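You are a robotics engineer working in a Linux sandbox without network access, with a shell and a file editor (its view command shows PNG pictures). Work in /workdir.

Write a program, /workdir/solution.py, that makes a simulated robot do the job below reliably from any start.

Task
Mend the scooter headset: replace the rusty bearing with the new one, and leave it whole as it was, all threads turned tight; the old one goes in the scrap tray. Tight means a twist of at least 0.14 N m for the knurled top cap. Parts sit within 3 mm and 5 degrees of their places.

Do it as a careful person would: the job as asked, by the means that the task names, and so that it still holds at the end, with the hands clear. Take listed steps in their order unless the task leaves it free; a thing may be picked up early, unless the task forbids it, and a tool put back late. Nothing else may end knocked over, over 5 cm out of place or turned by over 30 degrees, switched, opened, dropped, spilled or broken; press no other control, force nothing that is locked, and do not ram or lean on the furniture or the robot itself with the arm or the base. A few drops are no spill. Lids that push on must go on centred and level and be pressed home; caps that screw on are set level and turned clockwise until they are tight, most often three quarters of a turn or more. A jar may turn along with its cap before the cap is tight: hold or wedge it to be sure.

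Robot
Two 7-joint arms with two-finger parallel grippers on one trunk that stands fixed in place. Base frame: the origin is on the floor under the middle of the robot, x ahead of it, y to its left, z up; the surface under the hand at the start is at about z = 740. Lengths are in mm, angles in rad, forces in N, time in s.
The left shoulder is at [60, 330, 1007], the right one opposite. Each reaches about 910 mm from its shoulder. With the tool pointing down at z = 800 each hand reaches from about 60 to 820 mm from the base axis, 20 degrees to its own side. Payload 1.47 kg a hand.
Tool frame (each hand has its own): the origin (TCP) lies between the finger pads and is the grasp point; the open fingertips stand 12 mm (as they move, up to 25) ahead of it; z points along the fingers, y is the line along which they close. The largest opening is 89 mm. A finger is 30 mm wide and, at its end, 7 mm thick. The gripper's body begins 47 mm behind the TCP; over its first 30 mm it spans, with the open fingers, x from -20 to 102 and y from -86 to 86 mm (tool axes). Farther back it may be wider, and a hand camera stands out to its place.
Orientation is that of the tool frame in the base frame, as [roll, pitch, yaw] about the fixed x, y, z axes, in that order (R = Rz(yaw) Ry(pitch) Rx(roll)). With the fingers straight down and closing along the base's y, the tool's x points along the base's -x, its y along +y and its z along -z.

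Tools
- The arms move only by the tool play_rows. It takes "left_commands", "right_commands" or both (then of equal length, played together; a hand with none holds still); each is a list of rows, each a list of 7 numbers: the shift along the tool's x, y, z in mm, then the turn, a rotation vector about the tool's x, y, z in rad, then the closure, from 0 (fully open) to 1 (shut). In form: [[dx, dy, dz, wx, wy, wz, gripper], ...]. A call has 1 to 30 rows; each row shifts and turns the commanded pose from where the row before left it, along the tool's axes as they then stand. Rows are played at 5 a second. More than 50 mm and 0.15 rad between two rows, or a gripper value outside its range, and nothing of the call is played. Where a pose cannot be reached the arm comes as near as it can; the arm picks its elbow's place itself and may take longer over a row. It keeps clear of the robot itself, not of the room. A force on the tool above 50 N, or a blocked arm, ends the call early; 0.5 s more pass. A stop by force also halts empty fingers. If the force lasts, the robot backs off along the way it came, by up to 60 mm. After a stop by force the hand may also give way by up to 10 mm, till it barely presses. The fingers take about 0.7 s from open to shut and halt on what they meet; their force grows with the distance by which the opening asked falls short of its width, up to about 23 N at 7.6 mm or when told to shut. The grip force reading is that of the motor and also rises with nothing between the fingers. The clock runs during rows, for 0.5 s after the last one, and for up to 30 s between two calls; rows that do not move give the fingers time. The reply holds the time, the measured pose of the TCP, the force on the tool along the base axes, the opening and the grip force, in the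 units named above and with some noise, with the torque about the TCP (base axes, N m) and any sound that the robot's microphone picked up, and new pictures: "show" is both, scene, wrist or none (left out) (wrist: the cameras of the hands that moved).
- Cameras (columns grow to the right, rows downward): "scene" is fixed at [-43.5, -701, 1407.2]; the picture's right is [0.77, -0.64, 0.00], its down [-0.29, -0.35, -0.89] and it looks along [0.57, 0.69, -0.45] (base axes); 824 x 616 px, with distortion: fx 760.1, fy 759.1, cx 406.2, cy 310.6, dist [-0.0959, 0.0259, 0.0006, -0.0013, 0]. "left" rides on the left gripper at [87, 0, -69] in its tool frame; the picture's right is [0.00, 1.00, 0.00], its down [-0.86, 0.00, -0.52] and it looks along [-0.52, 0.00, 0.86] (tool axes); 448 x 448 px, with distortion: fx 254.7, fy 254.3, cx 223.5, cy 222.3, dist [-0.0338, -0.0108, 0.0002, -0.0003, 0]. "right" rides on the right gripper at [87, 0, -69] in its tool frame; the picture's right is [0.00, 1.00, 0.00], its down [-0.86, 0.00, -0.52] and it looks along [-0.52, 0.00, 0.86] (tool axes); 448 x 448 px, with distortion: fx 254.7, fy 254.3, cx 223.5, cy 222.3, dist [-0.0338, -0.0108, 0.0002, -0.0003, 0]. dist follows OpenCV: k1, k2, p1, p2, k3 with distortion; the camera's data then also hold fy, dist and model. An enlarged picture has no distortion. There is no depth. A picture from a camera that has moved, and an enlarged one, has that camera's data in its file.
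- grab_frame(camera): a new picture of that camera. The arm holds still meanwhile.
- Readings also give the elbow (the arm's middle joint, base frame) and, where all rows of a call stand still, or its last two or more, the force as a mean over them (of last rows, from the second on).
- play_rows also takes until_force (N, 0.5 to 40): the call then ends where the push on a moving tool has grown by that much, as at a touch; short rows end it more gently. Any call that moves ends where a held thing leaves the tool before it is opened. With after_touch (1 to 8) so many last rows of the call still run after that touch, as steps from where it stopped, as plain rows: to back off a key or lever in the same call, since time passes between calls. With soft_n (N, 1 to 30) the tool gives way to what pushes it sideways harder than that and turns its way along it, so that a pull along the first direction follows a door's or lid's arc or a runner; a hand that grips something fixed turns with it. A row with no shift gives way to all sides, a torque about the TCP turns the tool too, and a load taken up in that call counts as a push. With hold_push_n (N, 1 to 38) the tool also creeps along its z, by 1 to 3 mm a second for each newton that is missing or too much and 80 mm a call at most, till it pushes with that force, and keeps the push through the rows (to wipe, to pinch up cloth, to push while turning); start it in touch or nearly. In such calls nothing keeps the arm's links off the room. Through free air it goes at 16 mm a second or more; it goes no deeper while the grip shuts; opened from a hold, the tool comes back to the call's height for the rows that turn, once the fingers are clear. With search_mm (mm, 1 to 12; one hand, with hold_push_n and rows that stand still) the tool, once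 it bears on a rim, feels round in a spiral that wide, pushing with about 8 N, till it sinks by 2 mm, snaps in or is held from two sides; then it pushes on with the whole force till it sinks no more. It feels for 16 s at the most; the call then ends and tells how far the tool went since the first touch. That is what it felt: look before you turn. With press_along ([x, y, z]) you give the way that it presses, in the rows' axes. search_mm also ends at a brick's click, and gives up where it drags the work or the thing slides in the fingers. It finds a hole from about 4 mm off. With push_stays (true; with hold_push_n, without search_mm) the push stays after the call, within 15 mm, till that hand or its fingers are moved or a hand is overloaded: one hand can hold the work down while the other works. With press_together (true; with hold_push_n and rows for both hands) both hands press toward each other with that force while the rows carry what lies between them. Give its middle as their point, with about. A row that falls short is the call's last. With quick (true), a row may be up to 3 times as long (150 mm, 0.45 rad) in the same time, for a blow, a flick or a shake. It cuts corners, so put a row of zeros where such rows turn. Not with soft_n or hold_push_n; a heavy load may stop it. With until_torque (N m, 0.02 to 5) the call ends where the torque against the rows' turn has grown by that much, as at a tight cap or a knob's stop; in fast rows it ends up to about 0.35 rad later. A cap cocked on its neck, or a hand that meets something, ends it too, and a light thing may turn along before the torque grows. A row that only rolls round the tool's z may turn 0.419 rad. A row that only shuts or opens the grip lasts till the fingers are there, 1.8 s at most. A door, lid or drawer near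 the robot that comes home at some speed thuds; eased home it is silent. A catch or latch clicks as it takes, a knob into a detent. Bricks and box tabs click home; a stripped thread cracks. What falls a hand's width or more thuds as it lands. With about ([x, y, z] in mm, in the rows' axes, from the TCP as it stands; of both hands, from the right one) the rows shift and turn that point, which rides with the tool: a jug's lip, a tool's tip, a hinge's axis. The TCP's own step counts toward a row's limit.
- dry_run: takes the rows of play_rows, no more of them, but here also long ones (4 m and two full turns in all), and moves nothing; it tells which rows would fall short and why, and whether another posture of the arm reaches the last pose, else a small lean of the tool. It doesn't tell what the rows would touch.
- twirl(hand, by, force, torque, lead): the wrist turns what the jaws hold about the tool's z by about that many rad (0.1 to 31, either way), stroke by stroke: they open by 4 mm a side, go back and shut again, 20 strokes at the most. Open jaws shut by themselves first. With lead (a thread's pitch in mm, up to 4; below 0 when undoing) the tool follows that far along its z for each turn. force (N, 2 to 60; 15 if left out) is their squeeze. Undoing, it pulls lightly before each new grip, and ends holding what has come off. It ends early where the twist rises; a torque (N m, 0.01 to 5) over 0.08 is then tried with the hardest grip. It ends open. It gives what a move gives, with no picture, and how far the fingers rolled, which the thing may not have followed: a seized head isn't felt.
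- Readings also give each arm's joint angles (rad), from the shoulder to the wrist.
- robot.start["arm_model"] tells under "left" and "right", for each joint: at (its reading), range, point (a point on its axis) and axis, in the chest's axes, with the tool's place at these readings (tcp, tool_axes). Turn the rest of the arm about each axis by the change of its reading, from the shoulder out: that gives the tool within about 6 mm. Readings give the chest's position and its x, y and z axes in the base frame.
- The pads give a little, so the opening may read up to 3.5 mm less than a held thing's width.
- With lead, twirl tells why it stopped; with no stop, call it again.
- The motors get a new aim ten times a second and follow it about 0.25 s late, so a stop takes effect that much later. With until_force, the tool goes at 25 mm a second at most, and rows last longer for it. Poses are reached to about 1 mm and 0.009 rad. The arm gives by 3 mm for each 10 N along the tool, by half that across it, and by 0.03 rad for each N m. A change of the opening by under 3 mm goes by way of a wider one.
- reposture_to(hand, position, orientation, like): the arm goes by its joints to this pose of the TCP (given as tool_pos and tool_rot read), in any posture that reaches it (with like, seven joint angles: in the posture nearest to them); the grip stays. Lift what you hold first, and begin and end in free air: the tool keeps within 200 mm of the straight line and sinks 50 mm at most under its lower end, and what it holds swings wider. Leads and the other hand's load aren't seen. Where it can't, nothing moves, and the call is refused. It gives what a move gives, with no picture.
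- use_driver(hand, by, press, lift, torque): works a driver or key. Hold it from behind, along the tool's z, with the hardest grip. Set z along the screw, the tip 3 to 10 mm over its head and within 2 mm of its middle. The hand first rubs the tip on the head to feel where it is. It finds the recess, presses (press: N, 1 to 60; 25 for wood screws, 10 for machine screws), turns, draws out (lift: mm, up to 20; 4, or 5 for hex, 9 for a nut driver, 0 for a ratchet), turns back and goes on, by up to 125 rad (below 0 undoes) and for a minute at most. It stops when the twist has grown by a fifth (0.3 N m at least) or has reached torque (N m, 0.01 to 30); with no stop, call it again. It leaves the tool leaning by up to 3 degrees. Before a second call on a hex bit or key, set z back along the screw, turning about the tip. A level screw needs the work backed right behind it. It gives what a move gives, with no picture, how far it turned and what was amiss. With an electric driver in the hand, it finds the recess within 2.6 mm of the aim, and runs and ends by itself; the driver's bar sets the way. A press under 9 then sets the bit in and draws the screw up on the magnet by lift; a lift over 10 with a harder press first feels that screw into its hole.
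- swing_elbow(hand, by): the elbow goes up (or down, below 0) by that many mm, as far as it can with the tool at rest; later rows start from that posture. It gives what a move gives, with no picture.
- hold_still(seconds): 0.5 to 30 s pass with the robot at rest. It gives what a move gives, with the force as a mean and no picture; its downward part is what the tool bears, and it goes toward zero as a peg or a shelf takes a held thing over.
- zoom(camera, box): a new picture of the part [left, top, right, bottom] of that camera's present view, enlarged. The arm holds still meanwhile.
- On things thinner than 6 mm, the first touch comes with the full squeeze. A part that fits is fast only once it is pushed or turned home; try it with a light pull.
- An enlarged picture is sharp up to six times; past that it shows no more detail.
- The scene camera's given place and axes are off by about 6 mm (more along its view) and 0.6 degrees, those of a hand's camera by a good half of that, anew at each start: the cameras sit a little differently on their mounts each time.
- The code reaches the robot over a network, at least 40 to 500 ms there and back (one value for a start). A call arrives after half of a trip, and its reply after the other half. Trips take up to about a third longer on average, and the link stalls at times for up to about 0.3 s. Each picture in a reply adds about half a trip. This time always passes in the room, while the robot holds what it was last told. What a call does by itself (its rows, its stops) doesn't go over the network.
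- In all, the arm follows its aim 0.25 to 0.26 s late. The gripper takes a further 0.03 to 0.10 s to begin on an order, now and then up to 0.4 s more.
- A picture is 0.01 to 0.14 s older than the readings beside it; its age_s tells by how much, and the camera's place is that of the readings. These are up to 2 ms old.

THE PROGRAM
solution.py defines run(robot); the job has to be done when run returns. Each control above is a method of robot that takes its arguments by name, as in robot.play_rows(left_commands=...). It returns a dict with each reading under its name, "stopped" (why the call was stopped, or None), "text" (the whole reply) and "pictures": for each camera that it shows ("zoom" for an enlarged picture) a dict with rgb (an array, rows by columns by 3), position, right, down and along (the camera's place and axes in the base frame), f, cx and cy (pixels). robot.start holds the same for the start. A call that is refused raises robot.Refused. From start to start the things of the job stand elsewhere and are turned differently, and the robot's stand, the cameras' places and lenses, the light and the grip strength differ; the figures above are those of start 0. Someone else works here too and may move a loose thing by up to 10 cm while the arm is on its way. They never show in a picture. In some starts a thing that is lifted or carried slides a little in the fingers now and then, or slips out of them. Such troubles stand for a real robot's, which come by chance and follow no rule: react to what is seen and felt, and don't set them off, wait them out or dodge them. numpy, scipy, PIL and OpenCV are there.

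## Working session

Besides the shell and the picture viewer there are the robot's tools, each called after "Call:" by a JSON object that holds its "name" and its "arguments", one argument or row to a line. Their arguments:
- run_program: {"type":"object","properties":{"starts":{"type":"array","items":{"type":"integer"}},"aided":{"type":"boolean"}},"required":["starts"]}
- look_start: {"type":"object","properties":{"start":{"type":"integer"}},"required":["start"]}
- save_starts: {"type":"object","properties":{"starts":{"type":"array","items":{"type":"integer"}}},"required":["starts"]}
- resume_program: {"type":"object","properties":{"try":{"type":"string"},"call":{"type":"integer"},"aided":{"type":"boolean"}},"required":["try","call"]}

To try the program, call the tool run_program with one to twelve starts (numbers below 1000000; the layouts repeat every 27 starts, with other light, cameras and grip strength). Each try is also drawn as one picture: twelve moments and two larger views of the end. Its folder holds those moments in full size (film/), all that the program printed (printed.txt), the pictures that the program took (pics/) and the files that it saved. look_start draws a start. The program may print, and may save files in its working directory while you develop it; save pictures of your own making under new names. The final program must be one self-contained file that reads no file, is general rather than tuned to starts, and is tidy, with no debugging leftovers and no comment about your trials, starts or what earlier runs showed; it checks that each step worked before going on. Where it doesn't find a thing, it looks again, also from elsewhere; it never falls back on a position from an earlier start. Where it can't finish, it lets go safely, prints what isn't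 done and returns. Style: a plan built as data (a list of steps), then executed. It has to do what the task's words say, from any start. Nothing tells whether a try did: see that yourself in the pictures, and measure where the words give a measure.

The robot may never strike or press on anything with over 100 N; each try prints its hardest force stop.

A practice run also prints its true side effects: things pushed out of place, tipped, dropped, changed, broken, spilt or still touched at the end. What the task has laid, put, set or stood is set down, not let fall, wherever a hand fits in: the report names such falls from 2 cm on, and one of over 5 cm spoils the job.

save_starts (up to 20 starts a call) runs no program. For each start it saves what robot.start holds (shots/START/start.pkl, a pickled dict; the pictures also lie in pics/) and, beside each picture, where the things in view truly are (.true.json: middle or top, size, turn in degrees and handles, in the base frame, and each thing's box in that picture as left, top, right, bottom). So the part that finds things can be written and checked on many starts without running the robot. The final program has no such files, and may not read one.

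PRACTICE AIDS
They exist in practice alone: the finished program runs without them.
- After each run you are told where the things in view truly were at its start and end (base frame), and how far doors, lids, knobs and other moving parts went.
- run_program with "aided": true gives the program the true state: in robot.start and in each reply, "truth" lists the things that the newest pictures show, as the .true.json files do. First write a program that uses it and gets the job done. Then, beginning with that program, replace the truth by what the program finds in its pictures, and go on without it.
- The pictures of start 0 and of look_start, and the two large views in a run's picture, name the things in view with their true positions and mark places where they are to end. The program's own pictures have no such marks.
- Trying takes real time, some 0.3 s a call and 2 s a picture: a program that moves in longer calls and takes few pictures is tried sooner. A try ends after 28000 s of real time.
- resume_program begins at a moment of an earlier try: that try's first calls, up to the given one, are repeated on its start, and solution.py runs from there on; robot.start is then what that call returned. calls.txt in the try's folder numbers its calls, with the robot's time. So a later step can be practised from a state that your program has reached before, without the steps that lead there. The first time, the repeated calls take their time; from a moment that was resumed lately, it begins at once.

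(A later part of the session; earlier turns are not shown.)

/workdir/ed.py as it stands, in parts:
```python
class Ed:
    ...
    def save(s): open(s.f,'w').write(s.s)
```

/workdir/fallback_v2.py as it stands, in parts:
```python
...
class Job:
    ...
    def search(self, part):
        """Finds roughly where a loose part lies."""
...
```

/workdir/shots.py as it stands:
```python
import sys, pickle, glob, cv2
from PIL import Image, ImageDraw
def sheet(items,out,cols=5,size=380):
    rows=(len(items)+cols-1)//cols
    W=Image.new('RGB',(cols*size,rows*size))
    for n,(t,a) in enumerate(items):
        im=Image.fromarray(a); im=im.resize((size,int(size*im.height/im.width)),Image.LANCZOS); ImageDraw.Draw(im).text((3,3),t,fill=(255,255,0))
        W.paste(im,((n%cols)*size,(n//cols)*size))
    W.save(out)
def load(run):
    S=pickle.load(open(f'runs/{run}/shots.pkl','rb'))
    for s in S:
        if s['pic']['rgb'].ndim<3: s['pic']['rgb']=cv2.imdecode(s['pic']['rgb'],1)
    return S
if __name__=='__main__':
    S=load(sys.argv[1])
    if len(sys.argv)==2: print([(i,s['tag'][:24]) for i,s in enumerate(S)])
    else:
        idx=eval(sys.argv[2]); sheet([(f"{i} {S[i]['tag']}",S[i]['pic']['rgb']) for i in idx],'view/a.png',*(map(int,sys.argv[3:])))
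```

Call:
{"name": "run_program", "arguments": {
  "starts": [359,360,361,362,363,364,365,366,367,368,369,370]
}}

```text
start 359: the program ran to its end; ended at 1072 s after 610 calls; force stops 0; side effects: none; picture: runs/041_start359/film.png
truly, at the start (base frame, mm): new bearing middle [461.0, 116.0, 766.0], turned -90.0 degrees; black dust cover middle [621.0, -34.0, 993.0], turned -90.0 degrees; gold headset spacer middle [621.0, -34.0, 1004.0], turned -90.0 degrees; purple headset spacer middle [621.0, -34.0, 1013.0], turned -90.0 degrees; orange bar clamp middle [621.0, -39.0, 1038.0], turned -90.0 degrees; knurled top cap middle [621.0, -33.0, 1059.0], turned -90.0 degrees; rusty bearing middle [621.0, -34.0, 981.0], turned -90.0 degrees; scrap tray top [606.0, 176.0, 756.0], turned 90.0 degrees; teal scooter middle [621.0, -243.0, 906.0], turned -90.0 degrees
truly, at the end (base frame, mm): new bearing middle [621.0, -34.0, 981.0], turned -89.0 degrees; black dust cover middle [621.0, -34.0, 993.0], turned -90.0 degrees; gold headset spacer middle [621.0, -34.0, 1003.0], turned -90.0 degrees; purple headset spacer middle [621.0, -34.0, 1013.0], turned -90.0 degrees; orange bar clamp middle [621.0, -39.0, 1038.0], turned -88.0 degrees; knurled top cap middle [621.0, -34.0, 1059.0], turned 9.0 degrees; rusty bearing middle [607.0, 176.0, 760.0], turned 115.0 degrees; scrap tray top [606.0, 176.0, 756.0], turned 90.0 degrees; teal scooter middle [621.0, -244.0, 906.0], turned -90.0 degrees
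Mishap in the step "put the rusty bearing in the scrap tray": the rusty bearing slipped in the fingers.
The headset is mended.

start 360: the program ran to its end; ended at 1033 s after 584 calls; force stops 0; side effects: none; picture: runs/041_start360/film.png
truly, at the start (base frame, mm): new bearing middle [311.0, 166.0, 766.0], turned -90.0 degrees; black dust cover middle [471.0, 16.0, 993.0], turned -90.0 degrees; gold headset spacer middle [471.0, 16.0, 1004.0], turned -90.0 degrees; purple headset spacer middle [471.0, 16.0, 1013.0], turned -90.0 degrees; orange bar clamp middle [471.0, 11.0, 1038.0], turned -90.0 degrees; knurled top cap middle [471.0, 16.0, 1059.0], turned -90.0 degrees; rusty bearing middle [471.0, 16.0, 981.0], turned -90.0 degrees; scrap tray top [303.0, 22.0, 756.0], turned 103.0 degrees; teal scooter middle [471.0, -194.0, 906.0], turned -90.0 degrees
truly, at the end (base frame, mm): new bearing middle [471.0, 17.0, 981.0], turned -100.0 degrees; black dust cover middle [471.0, 17.0, 993.0], turned -100.0 degrees; gold headset spacer middle [471.0, 17.0, 1003.0], turned -100.0 degrees; purple headset spacer middle [471.0, 17.0, 1013.0], turned -99.0 degrees; orange bar clamp middle [471.0, 11.0, 1038.0], turned -90.0 degrees; knurled top cap middle [471.0, 17.0, 1059.0], turned 24.0 degrees; rusty bearing middle [305.0, 24.0, 760.0], turned -80.0 degrees; scrap tray top [303.0, 23.0, 756.0], turned 103.0 degrees; teal scooter middle [471.0, -193.0, 906.0], turned -90.0 degrees
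The headset is mended.

start 361: the program ran to its end; ended at 994 s after 585 calls; force stops 0; side effects: none; picture: runs/041_start361/film.png
truly, at the start (base frame, mm): new bearing middle [311.0, 166.0, 766.0], turned -90.0 degrees; black dust cover middle [471.0, 16.0, 993.0], turned -90.0 degrees; gold headset spacer middle [471.0, 16.0, 1004.0], turned -90.0 degrees; purple headset spacer middle [471.0, 16.0, 1013.0], turned -90.0 degrees; orange bar clamp middle [471.0, 11.0, 1038.0], turned -90.0 degrees; knurled top cap middle [471.0, 16.0, 1059.0], turned -90.0 degrees; rusty bearing middle [471.0, 16.0, 981.0], turned -90.0 degrees; scrap tray top [437.0, 184.0, 756.0], turned 94.0 degrees; teal scooter middle [471.0, -194.0, 906.0], turned -90.0 degrees
truly, at the end (base frame, mm): new bearing middle [471.0, 16.0, 981.0], turned -101.0 degrees; black dust cover middle [471.0, 16.0, 993.0], turned -101.0 degrees; gold headset spacer middle [471.0, 16.0, 1003.0], turned -90.0 degrees; purple headset spacer middle [471.0, 16.0, 1013.0], turned -90.0 degrees; orange bar clamp middle [471.0, 10.0, 1038.0], turned -90.0 degrees; knurled top cap middle [471.0, 16.0, 1059.0], turned 20.0 degrees; rusty bearing middle [439.0, 182.0, 760.0], turned -160.0 degrees; scrap tray top [437.0, 184.0, 756.0], turned 94.0 degrees; teal scooter middle [471.0, -194.0, 906.0], turned -90.0 degrees
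The headset is mended.

start 362: the program ran to its end; ended at 2029 s after 1256 calls; force stops 0; side effects: none; picture: runs/041_start362/film.png
truly, at the start (base frame, mm): new bearing middle [411.0, 216.0, 766.0], turned -90.0 degrees; black dust cover middle [571.0, 66.0, 993.0], turned -90.0 degrees; gold headset spacer middle [571.0, 66.0, 1004.0], turned -90.0 degrees; purple headset spacer middle [571.0, 66.0, 1013.0], turned -90.0 degrees; orange bar clamp middle [571.0, 61.0, 1038.0], turned -90.0 degrees; knurled top cap middle [571.0, 67.0, 1059.0], turned -90.0 degrees; rusty bearing middle [571.0, 66.0, 981.0], turned -90.0 degrees; scrap tray top [556.0, 276.0, 756.0], turned 90.0 degrees; teal scooter middle [571.0, -144.0, 906.0], turned -90.0 degrees
truly, at the end (base frame, mm): new bearing middle [570.0, 66.0, 981.0], turned -90.0 degrees; black dust cover middle [570.0, 67.0, 993.0], turned -90.0 degrees; gold headset spacer middle [571.0, 66.0, 1003.0], turned -90.0 degrees; purple headset spacer middle [571.0, 66.0, 1013.0], turned -90.0 degrees; orange bar clamp middle [571.0, 61.0, 1038.0], turned -90.0 degrees; knurled top cap middle [409.0, 134.0, 771.0], turned -2.0 degrees; rusty bearing middle [556.0, 276.0, 760.0], turned -159.0 degrees; scrap tray top [556.0, 276.0, 756.0], turned 90.0 degrees; teal scooter middle [571.0, -144.0, 906.0], turned -90.0 degrees
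Mishap in the step "take off the centring ring": the centring ring slipped in the fingers.
Mishap in the step "fit the dust cover": the dust cover slipped in the fingers.
Mishap in the step "screw the top cap on tight": the top cap slipped in the fingers.
Mishap in the step "screw the top cap on tight": the top cap is not to be found.
Mishap in the step "screw the top cap on tight": the arm fell short of its aim.
Mishap in the step "screw the top cap on tight": the top cap is not to be found.
Mishap in the step "screw the top cap on tight": the top cap is not to be found.
Mishap in the step "screw the top cap on tight": the arm fell short of its aim.
Stopped because the arm fell short of its aim. Not done: screw the top cap on tight; check the headset

start 363: the program ran to its end; ended at 1119 s after 618 calls; force stops 0; side effects: none; picture: runs/041_start363/film.png
truly, at the start (base frame, mm): new bearing middle [361.0, 116.0, 766.0], turned -90.0 degrees; black dust cover middle [521.0, -34.0, 993.0], turned -90.0 degrees; gold headset spacer middle [521.0, -34.0, 1004.0], turned -90.0 degrees; purple headset spacer middle [521.0, -34.0, 1013.0], turned -90.0 degrees; orange bar clamp middle [521.0, -39.0, 1038.0], turned -90.0 degrees; knurled top cap middle [521.0, -34.0, 1059.0], turned -90.0 degrees; rusty bearing middle [521.0, -34.0, 981.0], turned -90.0 degrees; scrap tray top [506.0, 176.0, 756.0], turned 90.0 degrees; teal scooter middle [521.0, -244.0, 906.0], turned -90.0 degrees
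truly, at the end (base frame, mm): new bearing middle [522.0, -33.0, 981.0], turned -91.0 degrees; black dust cover middle [521.0, -33.0, 993.0], turned -94.0 degrees; gold headset spacer middle [522.0, -33.0, 1004.0], turned -93.0 degrees; purple headset spacer middle [522.0, -33.0, 1013.0], turned -92.0 degrees; orange bar clamp middle [521.0, -39.0, 1038.0], turned -92.0 degrees; knurled top cap middle [522.0, -33.0, 1059.0], turned 22.0 degrees; rusty bearing middle [507.0, 179.0, 760.0], turned 180.0 degrees; scrap tray top [506.0, 177.0, 756.0], turned 90.0 degrees; teal scooter middle [521.0, -243.0, 906.0], turned -90.0 degrees
The headset is mended.

start 364: the program ran to its end; ended at 961 s after 571 calls; force stops 0; side effects: none; picture: runs/041_start364/film.png
truly, at the start (base frame, mm): new bearing middle [361.0, 116.0, 766.0], turned -90.0 degrees; black dust cover middle [521.0, -34.0, 993.0], turned -90.0 degrees; gold headset spacer middle [521.0, -34.0, 1004.0], turned -90.0 degrees; purple headset spacer middle [521.0, -34.0, 1013.0], turned -90.0 degrees; orange bar clamp middle [521.0, -39.0, 1038.0], turned -90.0 degrees; knurled top cap middle [521.0, -34.0, 1059.0], turned -90.0 degrees; rusty bearing middle [521.0, -34.0, 981.0], turned -90.0 degrees; scrap tray top [348.0, -30.0, 756.0], turned -131.0 degrees; teal scooter middle [521.0, -244.0, 906.0], turned -90.0 degrees
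truly, at the end (base frame, mm): new bearing middle [522.0, -34.0, 981.0], turned -90.0 degrees; black dust cover middle [522.0, -34.0, 993.0], turned -94.0 degrees; gold headset spacer middle [522.0, -33.0, 1003.0], turned -90.0 degrees; purple headset spacer middle [522.0, -34.0, 1013.0], turned -90.0 degrees; orange bar clamp middle [522.0, -39.0, 1038.0], turned -90.0 degrees; knurled top cap middle [522.0, -33.0, 1059.0], turned 21.0 degrees; rusty bearing middle [348.0, -29.0, 760.0], turned -91.0 degrees; scrap tray top [348.0, -30.0, 756.0], turned -131.0 degrees; teal scooter middle [521.0, -243.0, 906.0], turned -90.0 degrees
The headset is mended.

start 365: the program ran to its end; ended at 1219 s after 569 calls; force stops 0; side effects: none; picture: runs/041_start365/film.png
truly, at the start (base frame, mm): new bearing middle [411.0, 116.0, 766.0], turned -90.0 degrees; black dust cover middle [571.0, -34.0, 993.0], turned -90.0 degrees; gold headset spacer middle [571.0, -34.0, 1004.0], turned -90.0 degrees; purple headset spacer middle [571.0, -34.0, 1013.0], turned -90.0 degrees; orange bar clamp middle [571.0, -39.0, 1038.0], turned -90.0 degrees; knurled top cap middle [571.0, -34.0, 1059.0], turned -90.0 degrees; rusty bearing middle [571.0, -34.0, 981.0], turned -90.0 degrees; scrap tray top [550.0, 112.0, 756.0], turned 159.0 degrees
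truly, at the end (base frame, mm): new bearing middle [571.0, -35.0, 981.0], turned -88.0 degrees; black dust cover middle [572.0, -35.0, 993.0], turned -88.0 degrees; gold headset spacer middle [572.0, -34.0, 1003.0], turned -88.0 degrees; purple headset spacer middle [572.0, -34.0, 1013.0], turned -88.0 degrees; orange bar clamp middle [572.0, -40.0, 1038.0], turned -88.0 degrees; knurled top cap middle [572.0, -34.0, 1059.0], turned 7.0 degrees; rusty bearing middle [549.0, 111.0, 760.0], turned -170.0 degrees; scrap tray top [550.0, 111.0, 756.0], turned 159.0 degrees; teal scooter middle [571.0, -244.0, 906.0], turned -90.0 degrees
The headset is mended.

start 366: the program ran to its end; ended at 1059 s after 612 calls; force stops 0; side effects: none; picture: runs/041_start366/film.png
truly, at the start (base frame, mm): new bearing middle [461.0, 116.0, 766.0], turned -90.0 degrees; black dust cover middle [621.0, -34.0, 993.0], turned -90.0 degrees; gold headset spacer middle [621.0, -34.0, 1004.0], turned -90.0 degrees; purple headset spacer middle [621.0, -34.0, 1013.0], turned -90.0 degrees; orange bar clamp middle [621.0, -39.0, 1038.0], turned -90.0 degrees; knurled top cap middle [621.0, -33.0, 1059.0], turned -90.0 degrees; rusty bearing middle [621.0, -34.0, 981.0], turned -90.0 degrees; scrap tray top [623.0, 102.0, 756.0], turned 173.0 degrees
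truly, at the end (base frame, mm): new bearing middle [620.0, -33.0, 981.0], turned -90.0 degrees; black dust cover middle [620.0, -33.0, 993.0], turned -90.0 degrees; gold headset spacer middle [620.0, -33.0, 1004.0], turned -90.0 degrees; purple headset spacer middle [620.0, -33.0, 1013.0], turned -90.0 degrees; orange bar clamp middle [620.0, -39.0, 1038.0], turned -90.0 degrees; knurled top cap middle [620.0, -33.0, 1059.0], turned 28.0 degrees; rusty bearing middle [626.0, 102.0, 760.0], turned -180.0 degrees; scrap tray top [623.0, 103.0, 756.0], turned 173.0 degrees; teal scooter middle [621.0, -243.0, 906.0], turned -90.0 degrees
Mishap in the step "take off the dust cover": the dust cover slipped in the fingers.
The headset is mended.

start 367: the program ran to its end; ended at 1048 s after 598 calls; force stops 0; side effects: none; picture: runs/041_start367/film.png
truly, at the start (base frame, mm): new bearing middle [461.0, 116.0, 766.0], turned -90.0 degrees; black dust cover middle [621.0, -34.0, 993.0], turned -90.0 degrees; gold headset spacer middle [621.0, -34.0, 1004.0], turned -90.0 degrees; purple headset spacer middle [621.0, -34.0, 1013.0], turned -90.0 degrees; orange bar clamp middle [621.0, -39.0, 1038.0], turned -90.0 degrees; knurled top cap middle [621.0, -33.0, 1059.0], turned -90.0 degrees; rusty bearing middle [621.0, -34.0, 981.0], turned -90.0 degrees; scrap tray top [579.0, 125.0, 756.0], turned -141.0 degrees; teal scooter middle [621.0, -243.0, 906.0], turned -90.0 degrees
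truly, at the end (base frame, mm): new bearing middle [621.0, -34.0, 981.0], turned -10.0 degrees; black dust cover middle [620.0, -34.0, 993.0], turned -90.0 degrees; gold headset spacer middle [620.0, -34.0, 1003.0], turned -90.0 degrees; purple headset spacer middle [620.0, -34.0, 1013.0], turned -90.0 degrees; orange bar clamp middle [620.0, -40.0, 1038.0], turned -90.0 degrees; knurled top cap middle [621.0, -34.0, 1059.0], turned 8.0 degrees; rusty bearing middle [580.0, 125.0, 760.0], turned 98.0 degrees; scrap tray top [579.0, 125.0, 756.0], turned -141.0 degrees; teal scooter middle [621.0, -244.0, 906.0], turned -90.0 degrees
Mishap in the step "put the rusty bearing in the scrap tray": the rusty bearing slipped in the fingers.
The headset is mended.

start 368: the program ran to its end; ended at 1065 s after 597 calls; force stops 0; side effects: none; picture: runs/041_start368/film.png
truly, at the start (base frame, mm): new bearing middle [461.0, 116.0, 766.0], turned -90.0 degrees; black dust cover middle [621.0, -34.0, 993.0], turned -90.0 degrees; gold headset spacer middle [621.0, -34.0, 1004.0], turned -90.0 degrees; purple headset spacer middle [621.0, -34.0, 1013.0], turned -90.0 degrees; orange bar clamp middle [621.0, -39.0, 1038.0], turned -90.0 degrees; knurled top cap middle [621.0, -33.0, 1059.0], turned -90.0 degrees; rusty bearing middle [621.0, -34.0, 981.0], turned -90.0 degrees; scrap tray top [606.0, 176.0, 756.0], turned 90.0 degrees; teal scooter middle [621.0, -243.0, 906.0], turned -90.0 degrees
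truly, at the end (base frame, mm): new bearing middle [621.0, -33.0, 981.0], turned -90.0 degrees; black dust cover middle [621.0, -33.0, 993.0], turned -90.0 degrees; gold headset spacer middle [621.0, -33.0, 1003.0], turned -90.0 degrees; purple headset spacer middle [621.0, -33.0, 1013.0], turned -90.0 degrees; orange bar clamp middle [621.0, -38.0, 1038.0], turned -90.0 degrees; knurled top cap middle [620.0, -33.0, 1059.0], turned 30.0 degrees; rusty bearing middle [607.0, 178.0, 760.0], turned -167.0 degrees; scrap tray top [606.0, 177.0, 756.0], turned 90.0 degrees; teal scooter middle [621.0, -243.0, 906.0], turned -90.0 degrees
The headset is mended.

start 369: the program ran to its end; ended at 1106 s after 557 calls; force stops 0; side effects: none; picture: runs/041_start369/film.png
truly, at the start (base frame, mm): new bearing middle [411.0, 216.0, 766.0], turned -90.0 degrees; black dust cover middle [571.0, 66.0, 993.0], turned -90.0 degrees; gold headset spacer middle [571.0, 66.0, 1004.0], turned -90.0 degrees; purple headset spacer middle [571.0, 66.0, 1013.0], turned -90.0 degrees; orange bar clamp middle [571.0, 61.0, 1038.0], turned -90.0 degrees; knurled top cap middle [571.0, 67.0, 1059.0], turned -90.0 degrees; rusty bearing middle [571.0, 66.0, 981.0], turned -90.0 degrees; scrap tray top [419.0, 48.0, 756.0], turned 38.0 degrees; teal scooter middle [571.0, -144.0, 906.0], turned -90.0 degrees
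truly, at the end (base frame, mm): new bearing middle [571.0, 67.0, 981.0], turned -89.0 degrees; black dust cover middle [571.0, 68.0, 993.0], turned -89.0 degrees; gold headset spacer middle [571.0, 67.0, 1003.0], turned -89.0 degrees; purple headset spacer middle [571.0, 67.0, 1013.0], turned -89.0 degrees; orange bar clamp middle [571.0, 62.0, 1038.0], turned -90.0 degrees; knurled top cap middle [571.0, 67.0, 1059.0], turned 25.0 degrees; rusty bearing middle [419.0, 49.0, 760.0], turned -91.0 degrees; scrap tray top [419.0, 49.0, 756.0], turned 38.0 degrees; teal scooter middle [571.0, -143.0, 906.0], turned -90.0 degrees
The headset is mended.

start 370: the program ran to its end; ended at 1008 s after 544 calls; force stops 0; side effects: none; picture: runs/041_start370/film.png
truly, at the start (base frame, mm): new bearing middle [361.0, 216.0, 766.0], turned -90.0 degrees; black dust cover middle [521.0, 66.0, 993.0], turned -90.0 degrees; gold headset spacer middle [521.0, 66.0, 1004.0], turned -90.0 degrees; purple headset spacer middle [521.0, 66.0, 1013.0], turned -90.0 degrees; orange bar clamp middle [521.0, 61.0, 1038.0], turned -90.0 degrees; knurled top cap middle [521.0, 66.0, 1059.0], turned -90.0 degrees; rusty bearing middle [521.0, 66.0, 981.0], turned -90.0 degrees; scrap tray top [481.0, 244.0, 756.0], turned -15.0 degrees
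truly, at the end (base frame, mm): new bearing middle [520.0, 67.0, 981.0], turned -110.0 degrees; black dust cover middle [520.0, 66.0, 993.0], turned -88.0 degrees; gold headset spacer middle [520.0, 67.0, 1004.0], turned -90.0 degrees; purple headset spacer middle [520.0, 66.0, 1013.0], turned -90.0 degrees; orange bar clamp middle [520.0, 61.0, 1038.0], turned -90.0 degrees; knurled top cap middle [521.0, 66.0, 1059.0], turned 25.0 degrees; rusty bearing middle [481.0, 245.0, 760.0], turned -159.0 degrees; scrap tray top [481.0, 244.0, 756.0], turned -14.0 degrees; teal scooter middle [521.0, -144.0, 906.0], turned -90.0 degrees
The headset is mended.
```

View /workdir/runs/041_start362/film.png

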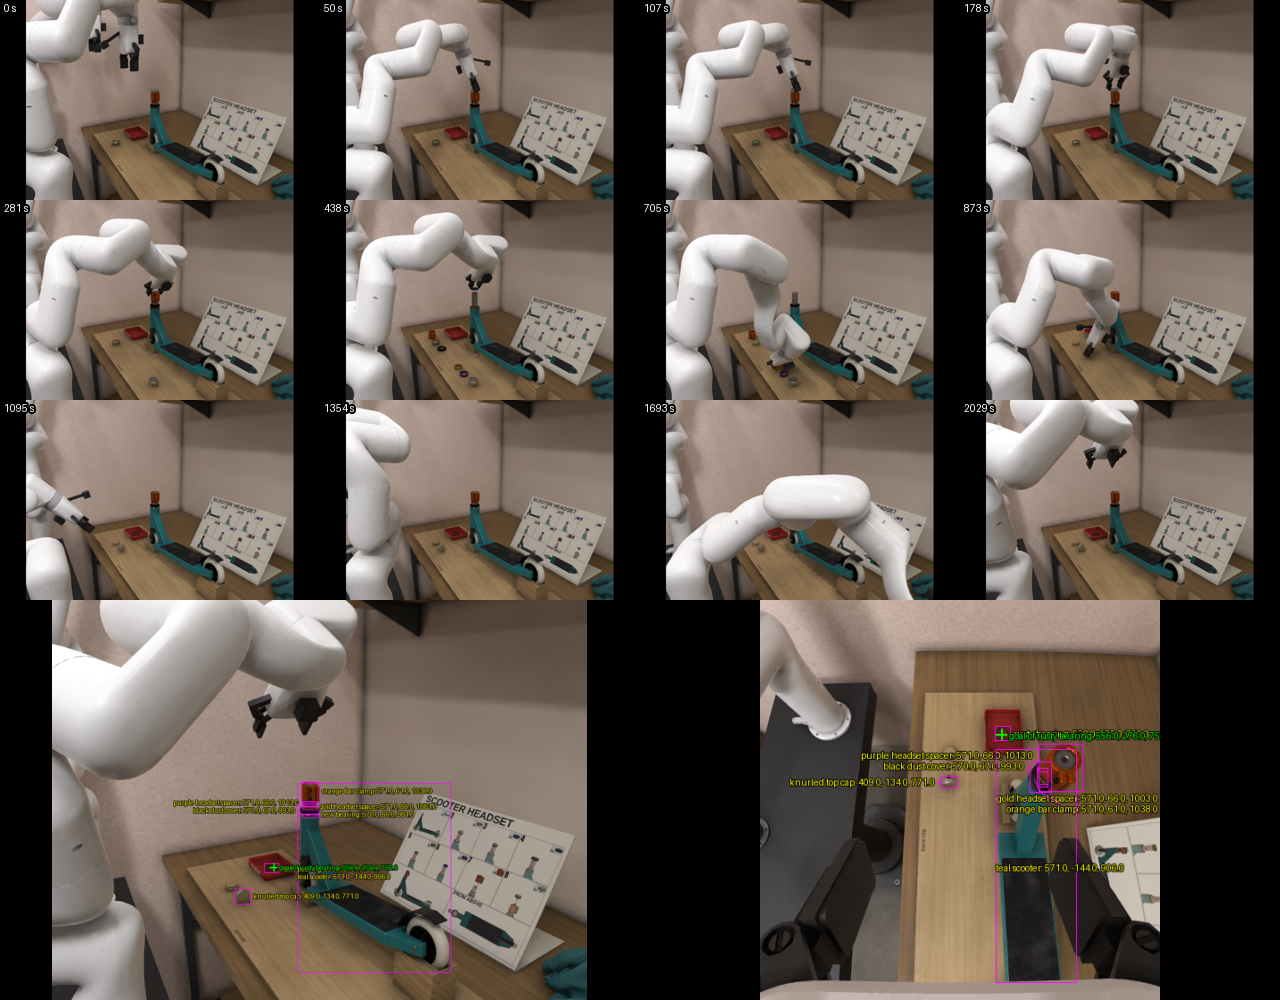

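```bash
cd /workdir; cat runs/041_start362/printed.txt | cut -c1-300; ls runs/041_start362/pics | wc -l; ls runs/041_start362/pics | tail -150 | grep png | tr '\n' ' '; sed -n 1169,1248p main.py
```

```text
Mishap in the step "take off the centring ring": the centring ring slipped in the fingers.
Mishap in the step "fit the dust cover": the dust cover slipped in the fingers.
Mishap in the step "screw the top cap on tight": the top cap slipped in the fingers.
Mishap in the step "screw the top cap on tight": the top cap is not to be found.
Mishap in the step "screw the top cap on tight": the arm fell short of its aim.
Mishap in the step "screw the top cap on tight": the top cap is not to be found.
Mishap in the step "screw the top cap on tight": the top cap is not to be found.
Mishap in the step "screw the top cap on tight": the arm fell short of its aim.
Stopped because the arm fell short of its aim. Not done: screw the top cap on tight; check the headset
478
691_zoom.png 695_zoom.png 698_zoom.png 701_zoom.png 704_zoom.png 708_zoom.png 711_zoom.png 714_zoom.png 717_zoom.png 720_zoom.png 723_zoom.png 726_zoom.png 738_zoom.png 741_zoom.png 748_zoom.png 751_zoom.png 754_zoom.png 757_zoom.png 760_zoom.png 763_zoom.png 766_zoom.png 769_zoom.png 772_zoom.png 776_zoom.png 779_zoom.png 782_zoom.png 785_zoom.png 788_zoom.png 792_zoom.png 795_zoom.png 798_zoom.png 801_zoom.png 804_zoom.png 807_zoom.png 811_zoom.png 814_zoom.png 817_zoom.png 836_zoom.png 840_zoom.png 852_zoom.png 855_zoom.png 858_zoom.png 861_zoom.png 870_zoom.png 886_zoom.png 892_zoom.png 896_zoom.png 913_zoom.png 916_zoom.png 919_zoom.png 922_zoom.png 925_zoom.png 928_zoom.png 931_zoom.png 934_zoom.png 937_zoom.png 940_zoom.png 943_zoom.png 947_zoom.png 950_zoom.png 953_zoom.png 956_zoom.png 959_zoom.png 962_zoom.png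 966_zoom.png 969_zoom.png 972_zoom.png 975_zoom.png 978_zoom.png 981_zoom.png 984_zoom.png 988_zoom.png 991_zoom.png 994_zoom.png 997_zoom.png     def inspect(self, target, size, rises):
        """A picture of target from one of those heights, from straight above if that can be; or None."""
        bench, options = self.bench, []
        hold, scooter = corner_hold(OPEN, 45, 0), block_table(SCOOTER)
        sides, slants, turns = (0, 60, -60, 130, -130, 220), (0, 0.3, 0.8), (0, -30, -60, -90, 30)
        for rise, side, slant, turn in product(rises, sides, slants, turns):
            if slant == 0 and (side or size > 150):
                continue
            heading = bench.front + turn
            away = side * bench.frame[0] - slant * (rise + EYE_HEIGHT) * unit(heading)
            place = Place(hold, target + rise * UP + away, heading)
            position, axes = place.pose
            sight = position + axes @ self.hand.eye - target
            if abs(sight @ axes[:, 1]) < 0.65 * abs(sight @ axes @ self.hand.eye_axes[:, 2]):
                line = np.array([[*(target + share * sight), 0] for share in np.arange(0.15, 1, 0.07)])
                hidden = 0 if size > 150 or target[2] > bench.top[2] else max(0, 24 - bench.room(line, scooter))
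                options.append(Option(0.4 * rise + 0.5 * abs(side) + 90 * slant + 0.3 * abs(turn) + 15 * hidden, place))
        if self.go_to_best(options) or (self.ease_arm() and self.go_to_best(options)):
            self.hand.set_opening(OPEN)
            return self.hand.look_at(target, size)
        return None

    def strays(self, view, part, spot):
        """The places in a wide picture where the part might stand on its rim."""
        fingers = view.pixels(hand_balls(self.hand.place(Hold(OPEN, 0, 0, 0)))[:FINGER_BALLS, :3])
        return [place for place in patches(view, part, spot + part.hold.width / 2 * UP, 230)
                if np.linalg.norm(fingers - view.pixels(place), axis=1).min() > 0.15 * view.focal[0]
                and self.bench.ground(place) >= self.bench.board and self.bench.room_at(place, part) > 0]

    def likely_places(self, part):
        """Yields where the part was last, then whatever looks like it from there outward, then what might be it."""
        bench, doubtful = self.bench, []
        tried = [rest.middle for other, rest in bench.lying.items() if other is not part and part is CAP]
        sweep = [bench.spot(side, back) for side in (ROW, -110) for back in range(-530, 700, 240)]
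        last = bench.lying[part].middle if part in bench.lying else bench.spot(ROW, 0)
        sweep.sort(key=lambda spot: apart(spot, last))
        if part in bench.lying:
            if not bench.at_headset(last) or self.on_top(part, self.look_at_headset(part)):
                yield last
            sweep.insert(0, at_height(last, bench.board))
        for spot in sweep:
            view = self.inspect(spot, 340, (170, 260, 350))
            if view is None:
                continue
            guesses = list(filter(bench.in_bounds, spots(view, part, spot + min(part.height, 22) * UP, 230)))[:3]
            for perch in bench.perches(part):
                guesses += spots(view, part, perch + part.height * UP, 22)
            for guess in guesses:
                if all(apart(guess, other) > 20 for other in tried):
                    tried.append(guess)
                    yield guess
            if part is not CLAMP:
                doubtful += [place for place in self.strays(view, part, spot)
                             if all(apart(place, other) > 20 for other in doubtful)]
        yield from sorted(doubtful, key=lambda place: apart(place, last))[:10]
        if part in bench.fallen and self.on_top(part, self.look_at_headset(part)):
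            yield bench.top

    def locate(self, part, shunned=()):
        """Finds out where and how a loose part lies, passing over the shunned places."""
        bench = self.bench
        self.ease_arm()
        for guess in self.likely_places(part):
            for _ in range(3):
                ground = bench.footing(part, guess)
                view = self.inspect(at_height(guess, ground + part.height), 100, (40, 100, 180, 270))
                rest = view and make_out(view, part, at_height(guess, ground + part.height), ground,
                                         may_be_over=part in bench.fallen)
                if part in bench.lying and not (rest and rest.sure and apart(rest.middle, guess) < 9):
                    bench.fallen.add(part)
                if rest is None or any(apart(rest.middle, place) < 20 for place in shunned):
                    break
                if apart(rest.middle, guess) < 9 and bench.footing(part, rest.middle) == ground:
                    bench.lying[part] = rest
                    return rest
                guess = rest.middle
        if part in bench.fallen:
            self.note_loss(part, bench.top)
        raise Mishap(f'the {part.name} is not to be found' + (' within reach' if shunned else ''))
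```

```bash
cd /workdir && sed -n 160,268p main.py; sed -n 405,525p main.py; sed -n 818,833p main.py
```

```text
Rest = namedtuple('Rest', 'middle axis lugs sure', defaults=(UP, None, False))


class View:
    """A picture with its camera, corrected by how the camera really sits on its mount and by its colour cast."""

    def __init__(self, picture, mount=np.zeros(6), balance=np.ones(3)):
        self.picture = picture
        self.rgb = np.float32(np.asarray(picture['rgb']) * balance / 255)
        self.focal = np.array([picture['f'], picture.get('fy', picture['f'])])
        self.middle = np.array([picture['cx'], picture['cy']])
        self.distortion = np.array(picture.get('dist', np.zeros(5)), float)
        self.given_axes = np.array([picture['right'], picture['down'], picture['along']], float).T
        self.given_position = np.array(picture['position'], float)
        self.position = self.given_position + self.given_axes @ mount[:3]
        self.axes = self.given_axes @ Rotation.from_rotvec(mount[3:]).as_matrix()

    def pixels(self, points):
        local = (points - self.position) @ self.axes
        flat = np.clip(local[..., :2] / np.maximum(local[..., 2:], 1), -1.3, 1.3)
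        x, y = flat[..., 0], flat[..., 1]
        k1, k2, p1, p2 = self.distortion[:4]
        r2 = x * x + y * y
        gain = 1 + k1 * r2 + k2 * r2 * r2
        bent = np.stack([x * gain + 2 * p1 * x * y + p2 * (r2 + 2 * x * x),
                         y * gain + 2 * p2 * x * y + p1 * (r2 + 2 * y * y)], -1)
        return bent * self.focal + self.middle

    def ray(self, pixel):
        flat = ((np.array(pixel) - self.middle) / self.focal).reshape(1, 1, 2)
        way = self.axes @ np.append(cv2.undistortPoints(flat, np.eye(3), self.distortion), 1)
        return way / np.linalg.norm(way)

    def in_line(self, point, z):
        """The place at height z that is seen where point is."""
        return self.position + (point - self.position) * (z - self.position[2]) / (point[2] - self.position[2])

    def sample(self, image, points):
        pixels = self.pixels(points).astype(np.float32)
        values = cv2.remap(image, pixels.reshape(-1, pixels.shape[-2], 2), None, cv2.INTER_LINEAR)
        return values.reshape(pixels.shape[:-1] + image.shape[2:])

    def likeness(self, colour):
        """How much each pixel has that colour, from 0 to 1."""
        hue, saturation, value = cv2.split(cv2.cvtColor(cv2.blur(self.rgb, (2, 2)), cv2.COLOR_RGB2HSV))
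        like = np.clip((colour.spread - np.abs(wrap(hue - colour.hue))) / 5 + 0.5, 0, 1)
        for channel, (low, high) in ((saturation, colour.saturation), (value, colour.value)):
            like *= np.clip(np.minimum(channel - low, high - channel) / 0.08 + 0.5, 0, 1)
        return like

    def ground_plan(self, colour, middle, reach):
        """The likeness laid out on the level plane through middle, 1 mm a cell; and the cells' places."""
        steps = np.arange(-reach, reach + 1.0)
        places = middle + np.stack(np.meshgrid(steps, steps, [0.0]), -1)[:, :, 0]
        return self.sample(self.likeness(colour), places), places

    def contrast(self, centres, radii, half):
        """The step in colour across level circles, in every direction."""
        inner, outer = (self.sample(self.rgb, centres[..., None, :] + r[..., None, None] * AROUND)
                        for r in (radii - half, radii + half))
        return np.linalg.norm(np.sqrt(outer) - np.sqrt(inner), axis=-1)


def white_balance(view, bench):
    """The gains for red, green and blue that give the board its usual colour."""
    points = np.array([[bench.spot(side, back) for side in range(100, 220, 10)] for back in range(-250, 250, 10)])
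    colours = view.sample(view.rgb, points).reshape(-1, 3)
    unshaded = colours[colours[:, 1] >= np.median(colours[:, 1])]
    return WOOD / np.clip(np.median(unshaded, axis=0), 0.6 * WOOD, 1.5 * WOOD)


def bare_steel(view):
    """The colour of steel, as it is told from the wood in this picture."""
    wood = np.median(cv2.cvtColor(view.rgb, cv2.COLOR_RGB2HSV)[..., 1])
    return STEEL._replace(saturation=(-1, 0.82 * wood))


def peaks(view, colour, guess, reach, face, around, least):
    """The places within reach of guess that have the colour on the face and not around it, the best first."""
    kernel = face / face.sum() - sum(area / area.sum() for area in around if area.any())
    plan, places = view.ground_plan(colour, guess, reach + 40)
    score, places = cv2.filter2D(plan, -1, kernel.astype(np.float32))[40:-40, 40:-40], places[40:-40, 40:-40]
    found = []
    while score.max() > least:
        found.append(places[np.unravel_index(np.argmax(score), score.shape)])
        score[np.linalg.norm(places - found[-1], axis=-1) < 35] = 0
    return found


def spots(view, part, guess, reach):
    """The places that look like the part from above."""
    inner, margin = (0, 12) if part in (CAP, CLAMP) else (part.band[0], 5)
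    colour, least = (bare_steel(view), 0.55) if part is CAP else (part.colour, 0.3)
    around = (np.abs(RADIUS - part.hold.width / 2 - margin) < 2, RADIUS < inner - 4)
    return peaks(view, colour, guess, reach, (RADIUS >= inner) & (RADIUS <= part.band[1]), around, least)


def rim_colour(view, part):
    if part in (NEW, CAP):
        return bare_steel(view)
    return RUSTY_SIDE if part is OLD else part.colour


def patches(view, part, guess, reach):
    """The places that look like the part in any attitude."""
    radius = part.hold.width / 2
    halo = np.abs(RADIUS - radius - 9) < 4
    return peaks(view, rim_colour(view, part), guess, reach, RADIUS < radius, (halo, halo), 0.13)

    miss, values, (tilt, spin, height) = min(fits)
    axes = attitude(values[2], tilt, spin)
    return Rest(at_height(values, ground + height), axes[:, 2], axes[:, 0]) if miss < -0.45 else None


def edge_gauge(view, guess):
    """A function that tells, from 0 to 1, how plainly edges run through points near guess along their tangents."""
    sight = view.position - guess
    shades = cv2.GaussianBlur(np.sqrt(view.rgb), (0, 0), 0.3 * view.focal[0] / np.linalg.norm(sight))

    def edginess(points, tangents):
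        across = np.cross(tangents, sight)
        across *= 0.7 / np.linalg.norm(across, axis=1, keepdims=True)
        inner, outer = (view.sample(shades, points + sign * across) for sign in (-1, 1))
        return np.minimum(np.linalg.norm(outer - inner, axis=-1) / 0.08, 1)

    return edginess


def shifts(span):
    return np.array([[(x, y, 0.0)] for x, y in product(range(-span, span + 1), repeat=2)])


def cap_rest(view, guess, ground):
    """How the cap lies near guess, by the rims of its head: level, keeled over or on its rim; or None."""
    sight, edginess, grid = view.position - guess, edge_gauge(view, guess), shifts(12)

    def fit(heading, tilt, height, radius=18.6):
        middles, axes = view.in_line(guess, ground + height) + grid, attitude(heading, tilt)
        ways, axis = AROUND[::2] @ axes.T, axes[:, 2]
        near = math.copysign(CAP.body / 2, sight @ axis) * axis
        shown = ways @ sight > 0
        rims = np.vstack([near + radius * ways, radius * ways[shown] - near])
        score = (edginess(middles + rims, np.cross(axis, np.vstack([ways, ways[shown]]))) - 0.35).sum(-1) / len(ways)
        if tilt == 90:
            ends = np.array([side * radius * axes[:, 1] + along * axis for side in (-1, 1) for along in (-5, -2, 2, 5)])
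            score *= edginess(middles + ends, axis[None]).reshape(-1, 2, 4).mean(-1).min(-1)
        return score.max(), Rest(middles[np.argmax(score), 0], axis)

    score, rest = max(fit(0, 0, 19), fit(0, 0, 7), key=itemgetter(0))
    if score < 0.82 and fit_circles(view, rest.middle + CAP.body / 2 * UP, CAP.edges, 3, 14)[1] < 0.55:
        tumbled = [fit(heading, *way) for heading in range(0, 360, 10) for way in ((41, 17.7, 17.8), (90, 19))]
        score, rest = max((score - 0.25, rest), *tumbled, key=itemgetter(0))
    if abs(rest.axis[2]) < 0.1:
        ends = view.sample(view.rgb, rest.middle + np.array([[[-13], [13]]]) * rest.axis).max(-1)[0]
        rest = rest._replace(axis=rest.axis * (1 if ends[0] < ends[1] else -1))
    return rest if score > 0.4 else None


def leaning_rest(view, ring, guess, ground):
    """How a ring near guess leans on something; None unless that fits its rims better than lying level."""
    sight, edginess, grid = view.position - guess, edge_gauge(view, guess), shifts(6)
    (outer, _), (inner, _) = faces = ring.edges[0], ring.edges[-1]

    def fit(heading, tilt):
        axes = attitude(heading, tilt)
        ways, axis = AROUND[::2] @ axes.T, axes[:, 2]
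        middles = view.in_line(guess, ground + ring.body / 2 * axis[2] - outer * axes[2, 0]) + grid
        lower = np.where(ways @ sight > 0, outer, inner)[:, None] * ways - ring.body / 2 * axis
        rims = np.vstack([*[radius * ways + (ring.body / 2 + height) * axis for radius, height in faces], lower])
        score = edginess(middles + rims, np.cross(axis, np.tile(ways, (3, 1)))).mean(-1)
        return score.max(), Rest(middles[np.argmax(score), 0], axis)

    score, rest = max((fit(*way) for way in product(range(0, 360, 15), (28, 36, 44, 55))), key=itemgetter(0))
    return rest if score > fit(0, 0)[0] + 0.06 else None


def rim_rest(view, ring, guess, ground):
    """How a ring near guess stands on its rim or leans steeply; or None."""
    width = ring.hold.width
    for rough in patches(view, ring, view.in_line(guess, ground + width / 2), 35):
        plan, places = view.ground_plan(rim_colour(view, ring), rough, 40)
        points = places[(plan > 0.4) & (RADIUS < width / 2 + 7)][:, :2]
        ways = np.linalg.svd(points - points.mean(0), full_matrices=False)[2]
        low, high = np.percentile(points @ ways.T, (1, 99), axis=0)
        length, breadth = high - low
        if -12 < length - width < 5 and breadth < 0.8 * width:
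            return Rest(at_height((low + high) / 2 @ ways, ground + width / 2), at_height(ways[1], 0))
    return None


def upside_down(view, part, top, lugs):
    if part is CLAMP:
        heads = np.array(list(product((23.5, 25, 27, 28.5), (11.5, 12.3, 13.1), (-10,))))
        right, left = (view.sample(view.rgb, (top + heads * (1, side, 1) @ attitude(bearing_of(lugs), 0).T)[None])
                       for side in (-1, 1))
        return (left @ (1, 0, -0.8)).mean() < (right @ (1, 0, -0.8)).mean()
    if part.underside is None:
        return False
    radii, half, contrast = part.underside
    return np.median(view.contrast(top, np.array(radii), half), axis=-1).max() > contrast


def make_out(view, part, guess, ground, may_be_over):
    """How the part rests on the ground near guess, or None if it is not there."""
    middle = view.in_line(guess, ground + min(part.height, 28))
    found = spots(view, part, middle, 30)
    if not found and part is CAP and may_be_over:
        found = patches(view, part, middle, 30)
    if not found:
        return None if part in (CAP, CLAMP) else rim_rest(view, part, guess, ground)
    rough, lugs = found[0], None
    if part in (CAP, CLAMP):
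        rest = cap_rest(view, rough, ground) if part is CAP else clamp_rest(view, rough, ground, may_be_over)
        if rest is None or abs(rest.axis[2]) < 0.9:
            return rest
        rough, lugs = view.in_line(rest.middle + part.body / 2 * UP, ground + part.height), rest.lugs
    top, share = fit_circles(view, rough, part.edges, 3, 14)
    if may_be_over and part not in (CAP, CLAMP) and share < 0.47 and top[2] > ground + part.height + 3:
        rest = leaning_rest(view, part, rough, ground)
        if rest:
            return rest
    if share < 0.25:
        top = rough
    if may_be_over and upside_down(view, part, top, lugs):
        return Rest(view.in_line(top, ground + part.body) - part.body / 2 * UP, -UP, lugs)
    raised = part.height < 20 and share > 0.4 and top[2] > ground + part.height + 0.6 * STAND
    level = ground + part.height + (STAND if raised else 0)
    squarely = part is not CLAMP or angle_between(view.position - top, UP) < 15
    sure = share > 0.4 and abs(top[2] - level) < (9 if part is CAP else 5) and squarely
    return Rest(view.in_line(top, level) - part.body / 2 * UP, UP, lugs, sure)
        self.play(self.still(2))

    def look(self):
        return View(self.robot.grab_frame(camera='right')['pictures']['right'], self.mount, self.balance)

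    def look_at(self, point, size):
        """An enlarged picture that spans about size around point."""
        self.lens.position, self.lens.axes = self.position + self.axes @ self.eye, self.axes @ self.eye_axes
        edge = min(self.lens.rgb.shape[:2])
        half = np.clip(self.lens.focal[0] * size / 2 / np.linalg.norm(point - self.lens.position), edge / 12, edge / 2)
        middle = np.clip(self.lens.pixels(point), half, edge - half)
        box = [int(value) for value in (*(middle - half), *(middle + half))]
        return View(self.robot.zoom(camera='right', box=box)['pictures']['zoom'], self.mount, self.balance)


# ---------------------------------------------------------------- the bench
```

```bash
cd /workdir && cat runs/041_start362/pics/691_zoom.json; python3 - <<'E'
import json,glob,re,numpy as np
T=np.array([409,134,775.])
calls={int(l.split()[0]):l.split()[1] for l in open('runs/041_start362/calls.txt') if l[0].isdigit()}
for f in sorted(glob.glob('runs/041_start362/pics/*.json'),key=lambda f:int(re.search(r'pics/(\d+)',f).group(1))):
    n=int(re.search(r'pics/(\d+)',f).group(1))
    if n<480 or 'true' in f: continue
    j=json.load(open(f))
    d=T-np.array(j['position']); z=d@j['along']
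    if z<=0: continue
    u,v=j['cx']+j['f']*(d@j['right'])/z,j['cy']+j['f']*(d@j['down'])/z
    from PIL import Image
    w,h=Image.open(f.replace('.json','.png')).size
    if 0<u<w and 0<v<h: print(n,calls.get(n),f.split('/')[-1],round(u),round(v),w,h,'f',round(j['f']),'dist',round(np.linalg.norm(d)),np.round(j['position']))
E
```

```text
{"position": [544.8, -622.9, 934.0], "right": [0.8666, -0.4991, 0.0003], "down": [-0.485, -0.8423, -0.2348], "along": [0.1174, 0.2034, -0.9721], "f": 738.2, "cx": 226.7, "cy": -31.1, "age_s": 0.112}545 863.2 545_zoom.json 3 91 448 448 f 608 dist 479 [ 570.   72. 1221.]
632 1060.9 632_zoom.json 175 172 448 448 f 748 dist 173 [419. 139. 947.]
635 1063.8 635_zoom.json 210 203 448 448 f 399 dist 290 [ 418.   48. 1052.]
638 1072.9 638_zoom.json 210 189 448 448 f 395 dist 292 [ 418.   36. 1050.]
695 1177.7 695_zoom.json 234 191 448 448 f 743 dist 171 [406. 143. 946.]
751 1266.1 751_zoom.json 199 104 448 448 f 398 dist 325 [ 429.  -35. 1052.]
754 1272.1 754_zoom.json 210 189 448 448 f 398 dist 294 [ 417.   38. 1052.]
811 1323.6 811_zoom.json 240 199 448 448 f 738 dist 170 [407. 145. 945.]
922 1495.8 922_zoom.json 211 190 448 448 f 395 dist 292 [ 418.   38. 1050.]
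1014 1673.6 1014_zoom.json 194 200 448 448 f 741 dist 171 [419. 129. 945.]
1046 1720.8 1046_zoom.json 198 127 448 448 f 398 dist 313 [ 426.  -12. 1051.]
1049 1723.3 1049_zoom.json 211 190 448 448 f 396 dist 293 [ 420.   37. 1051.]
1107 1834.3 1107_zoom.json 238 193 448 448 f 733 dist 169 [404. 143. 944.]
1177 1999.6 1177_zoom.json 132 263 448 448 f 738 dist 173 [428. 158. 946.]
1180 2003.6 1180_zoom.json 223 200 448 448 f 743 dist 172 [408. 145. 947.]
1183 2006.1 1183_zoom.json 197 229 448 448 f 396 dist 285 [ 429.   67. 1052.]
1186 2007.0 1186_zoom.json 211 189 448 448 f 396 dist 293 [ 418.   36. 1051.]
1242 2018.9 1242_zoom.json 232 193 448 448 f 748 dist 172 [406. 144. 947.]
```

```bash
cd /workdir && python3 - <<'E'
from PIL import Image
ns=[632,635,695,811,1014,1107,1180,1242]
im=Image.new('RGB',(448*4,448*2))
for i,n in enumerate(ns): im.paste(Image.open(f'runs/041_start362/pics/{n}_zoom.png'),(448*(i%4),448*(i//4)))
im.save('view/c362.png')
E
cat mix.py | head -20; ls *.py
```

```text
import sys
from shots import load,sheet
# python3 mix.py cols size RUN:idx,idx RUN:call@...   (c123 = first picture at or after that call)
items=[]
for a in sys.argv[3:]:
    run,idx=a.split(':'); S=load(run if '_' in run else run.replace('s','_start'))
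    for i in idx.split(','):
        i=next(k for k,s in enumerate(S) if s['n']>=int(i[1:])) if i[0]=='c' else int(i)
        items.append((f"{run} {i} c{S[i]['n']} {S[i]['tag'][:26]}",S[i]['pic']['rgb']))
sheet(items,'view/a.png',int(sys.argv[1]),int(sys.argv[2]))
dev.py
drops.py
ed.py
fallback_v2.py
geo.py
ik.py
inject.py
lg.py
lib0.py
main.py
main_v1.py
main_v2.py
main_v3_ok.py
main_v4_pre.py
main_v4a.py
main_v5a.py
main_v5b.py
main_v6a.py
main_v6b.py
main_v6c.py
main_v7a.py
main_v7b.py
main_v7c.py
main_v7d.py
main_v7e.py
main_v7f.py
mix.py
mkcases.py
mock.py
mont.py
p3.py
probe1.py
proto.py
scen_drop.py
scen_tray.py
shots.py
solution.py
summ.py
t1.py
t10.py
t11.py
t12.py
t13.py
t14.py
t15.py
t16.py
t17.py
t18.py
t19.py
t2.py
t20.py
t21.py
t22.py
t23.py
t24.py
t25.py
t26.py
t27.py
t28.py
t29.py
t3.py
t30.py
t31.py
t32.py
t33.py
t34.py
t35.py
t36.py
t37.py
t4.py
t40.py
t5.py
t6.py
t7.py
t8.py
t9.py
tour.py
v3a.py
v3b.py
vis.py
```

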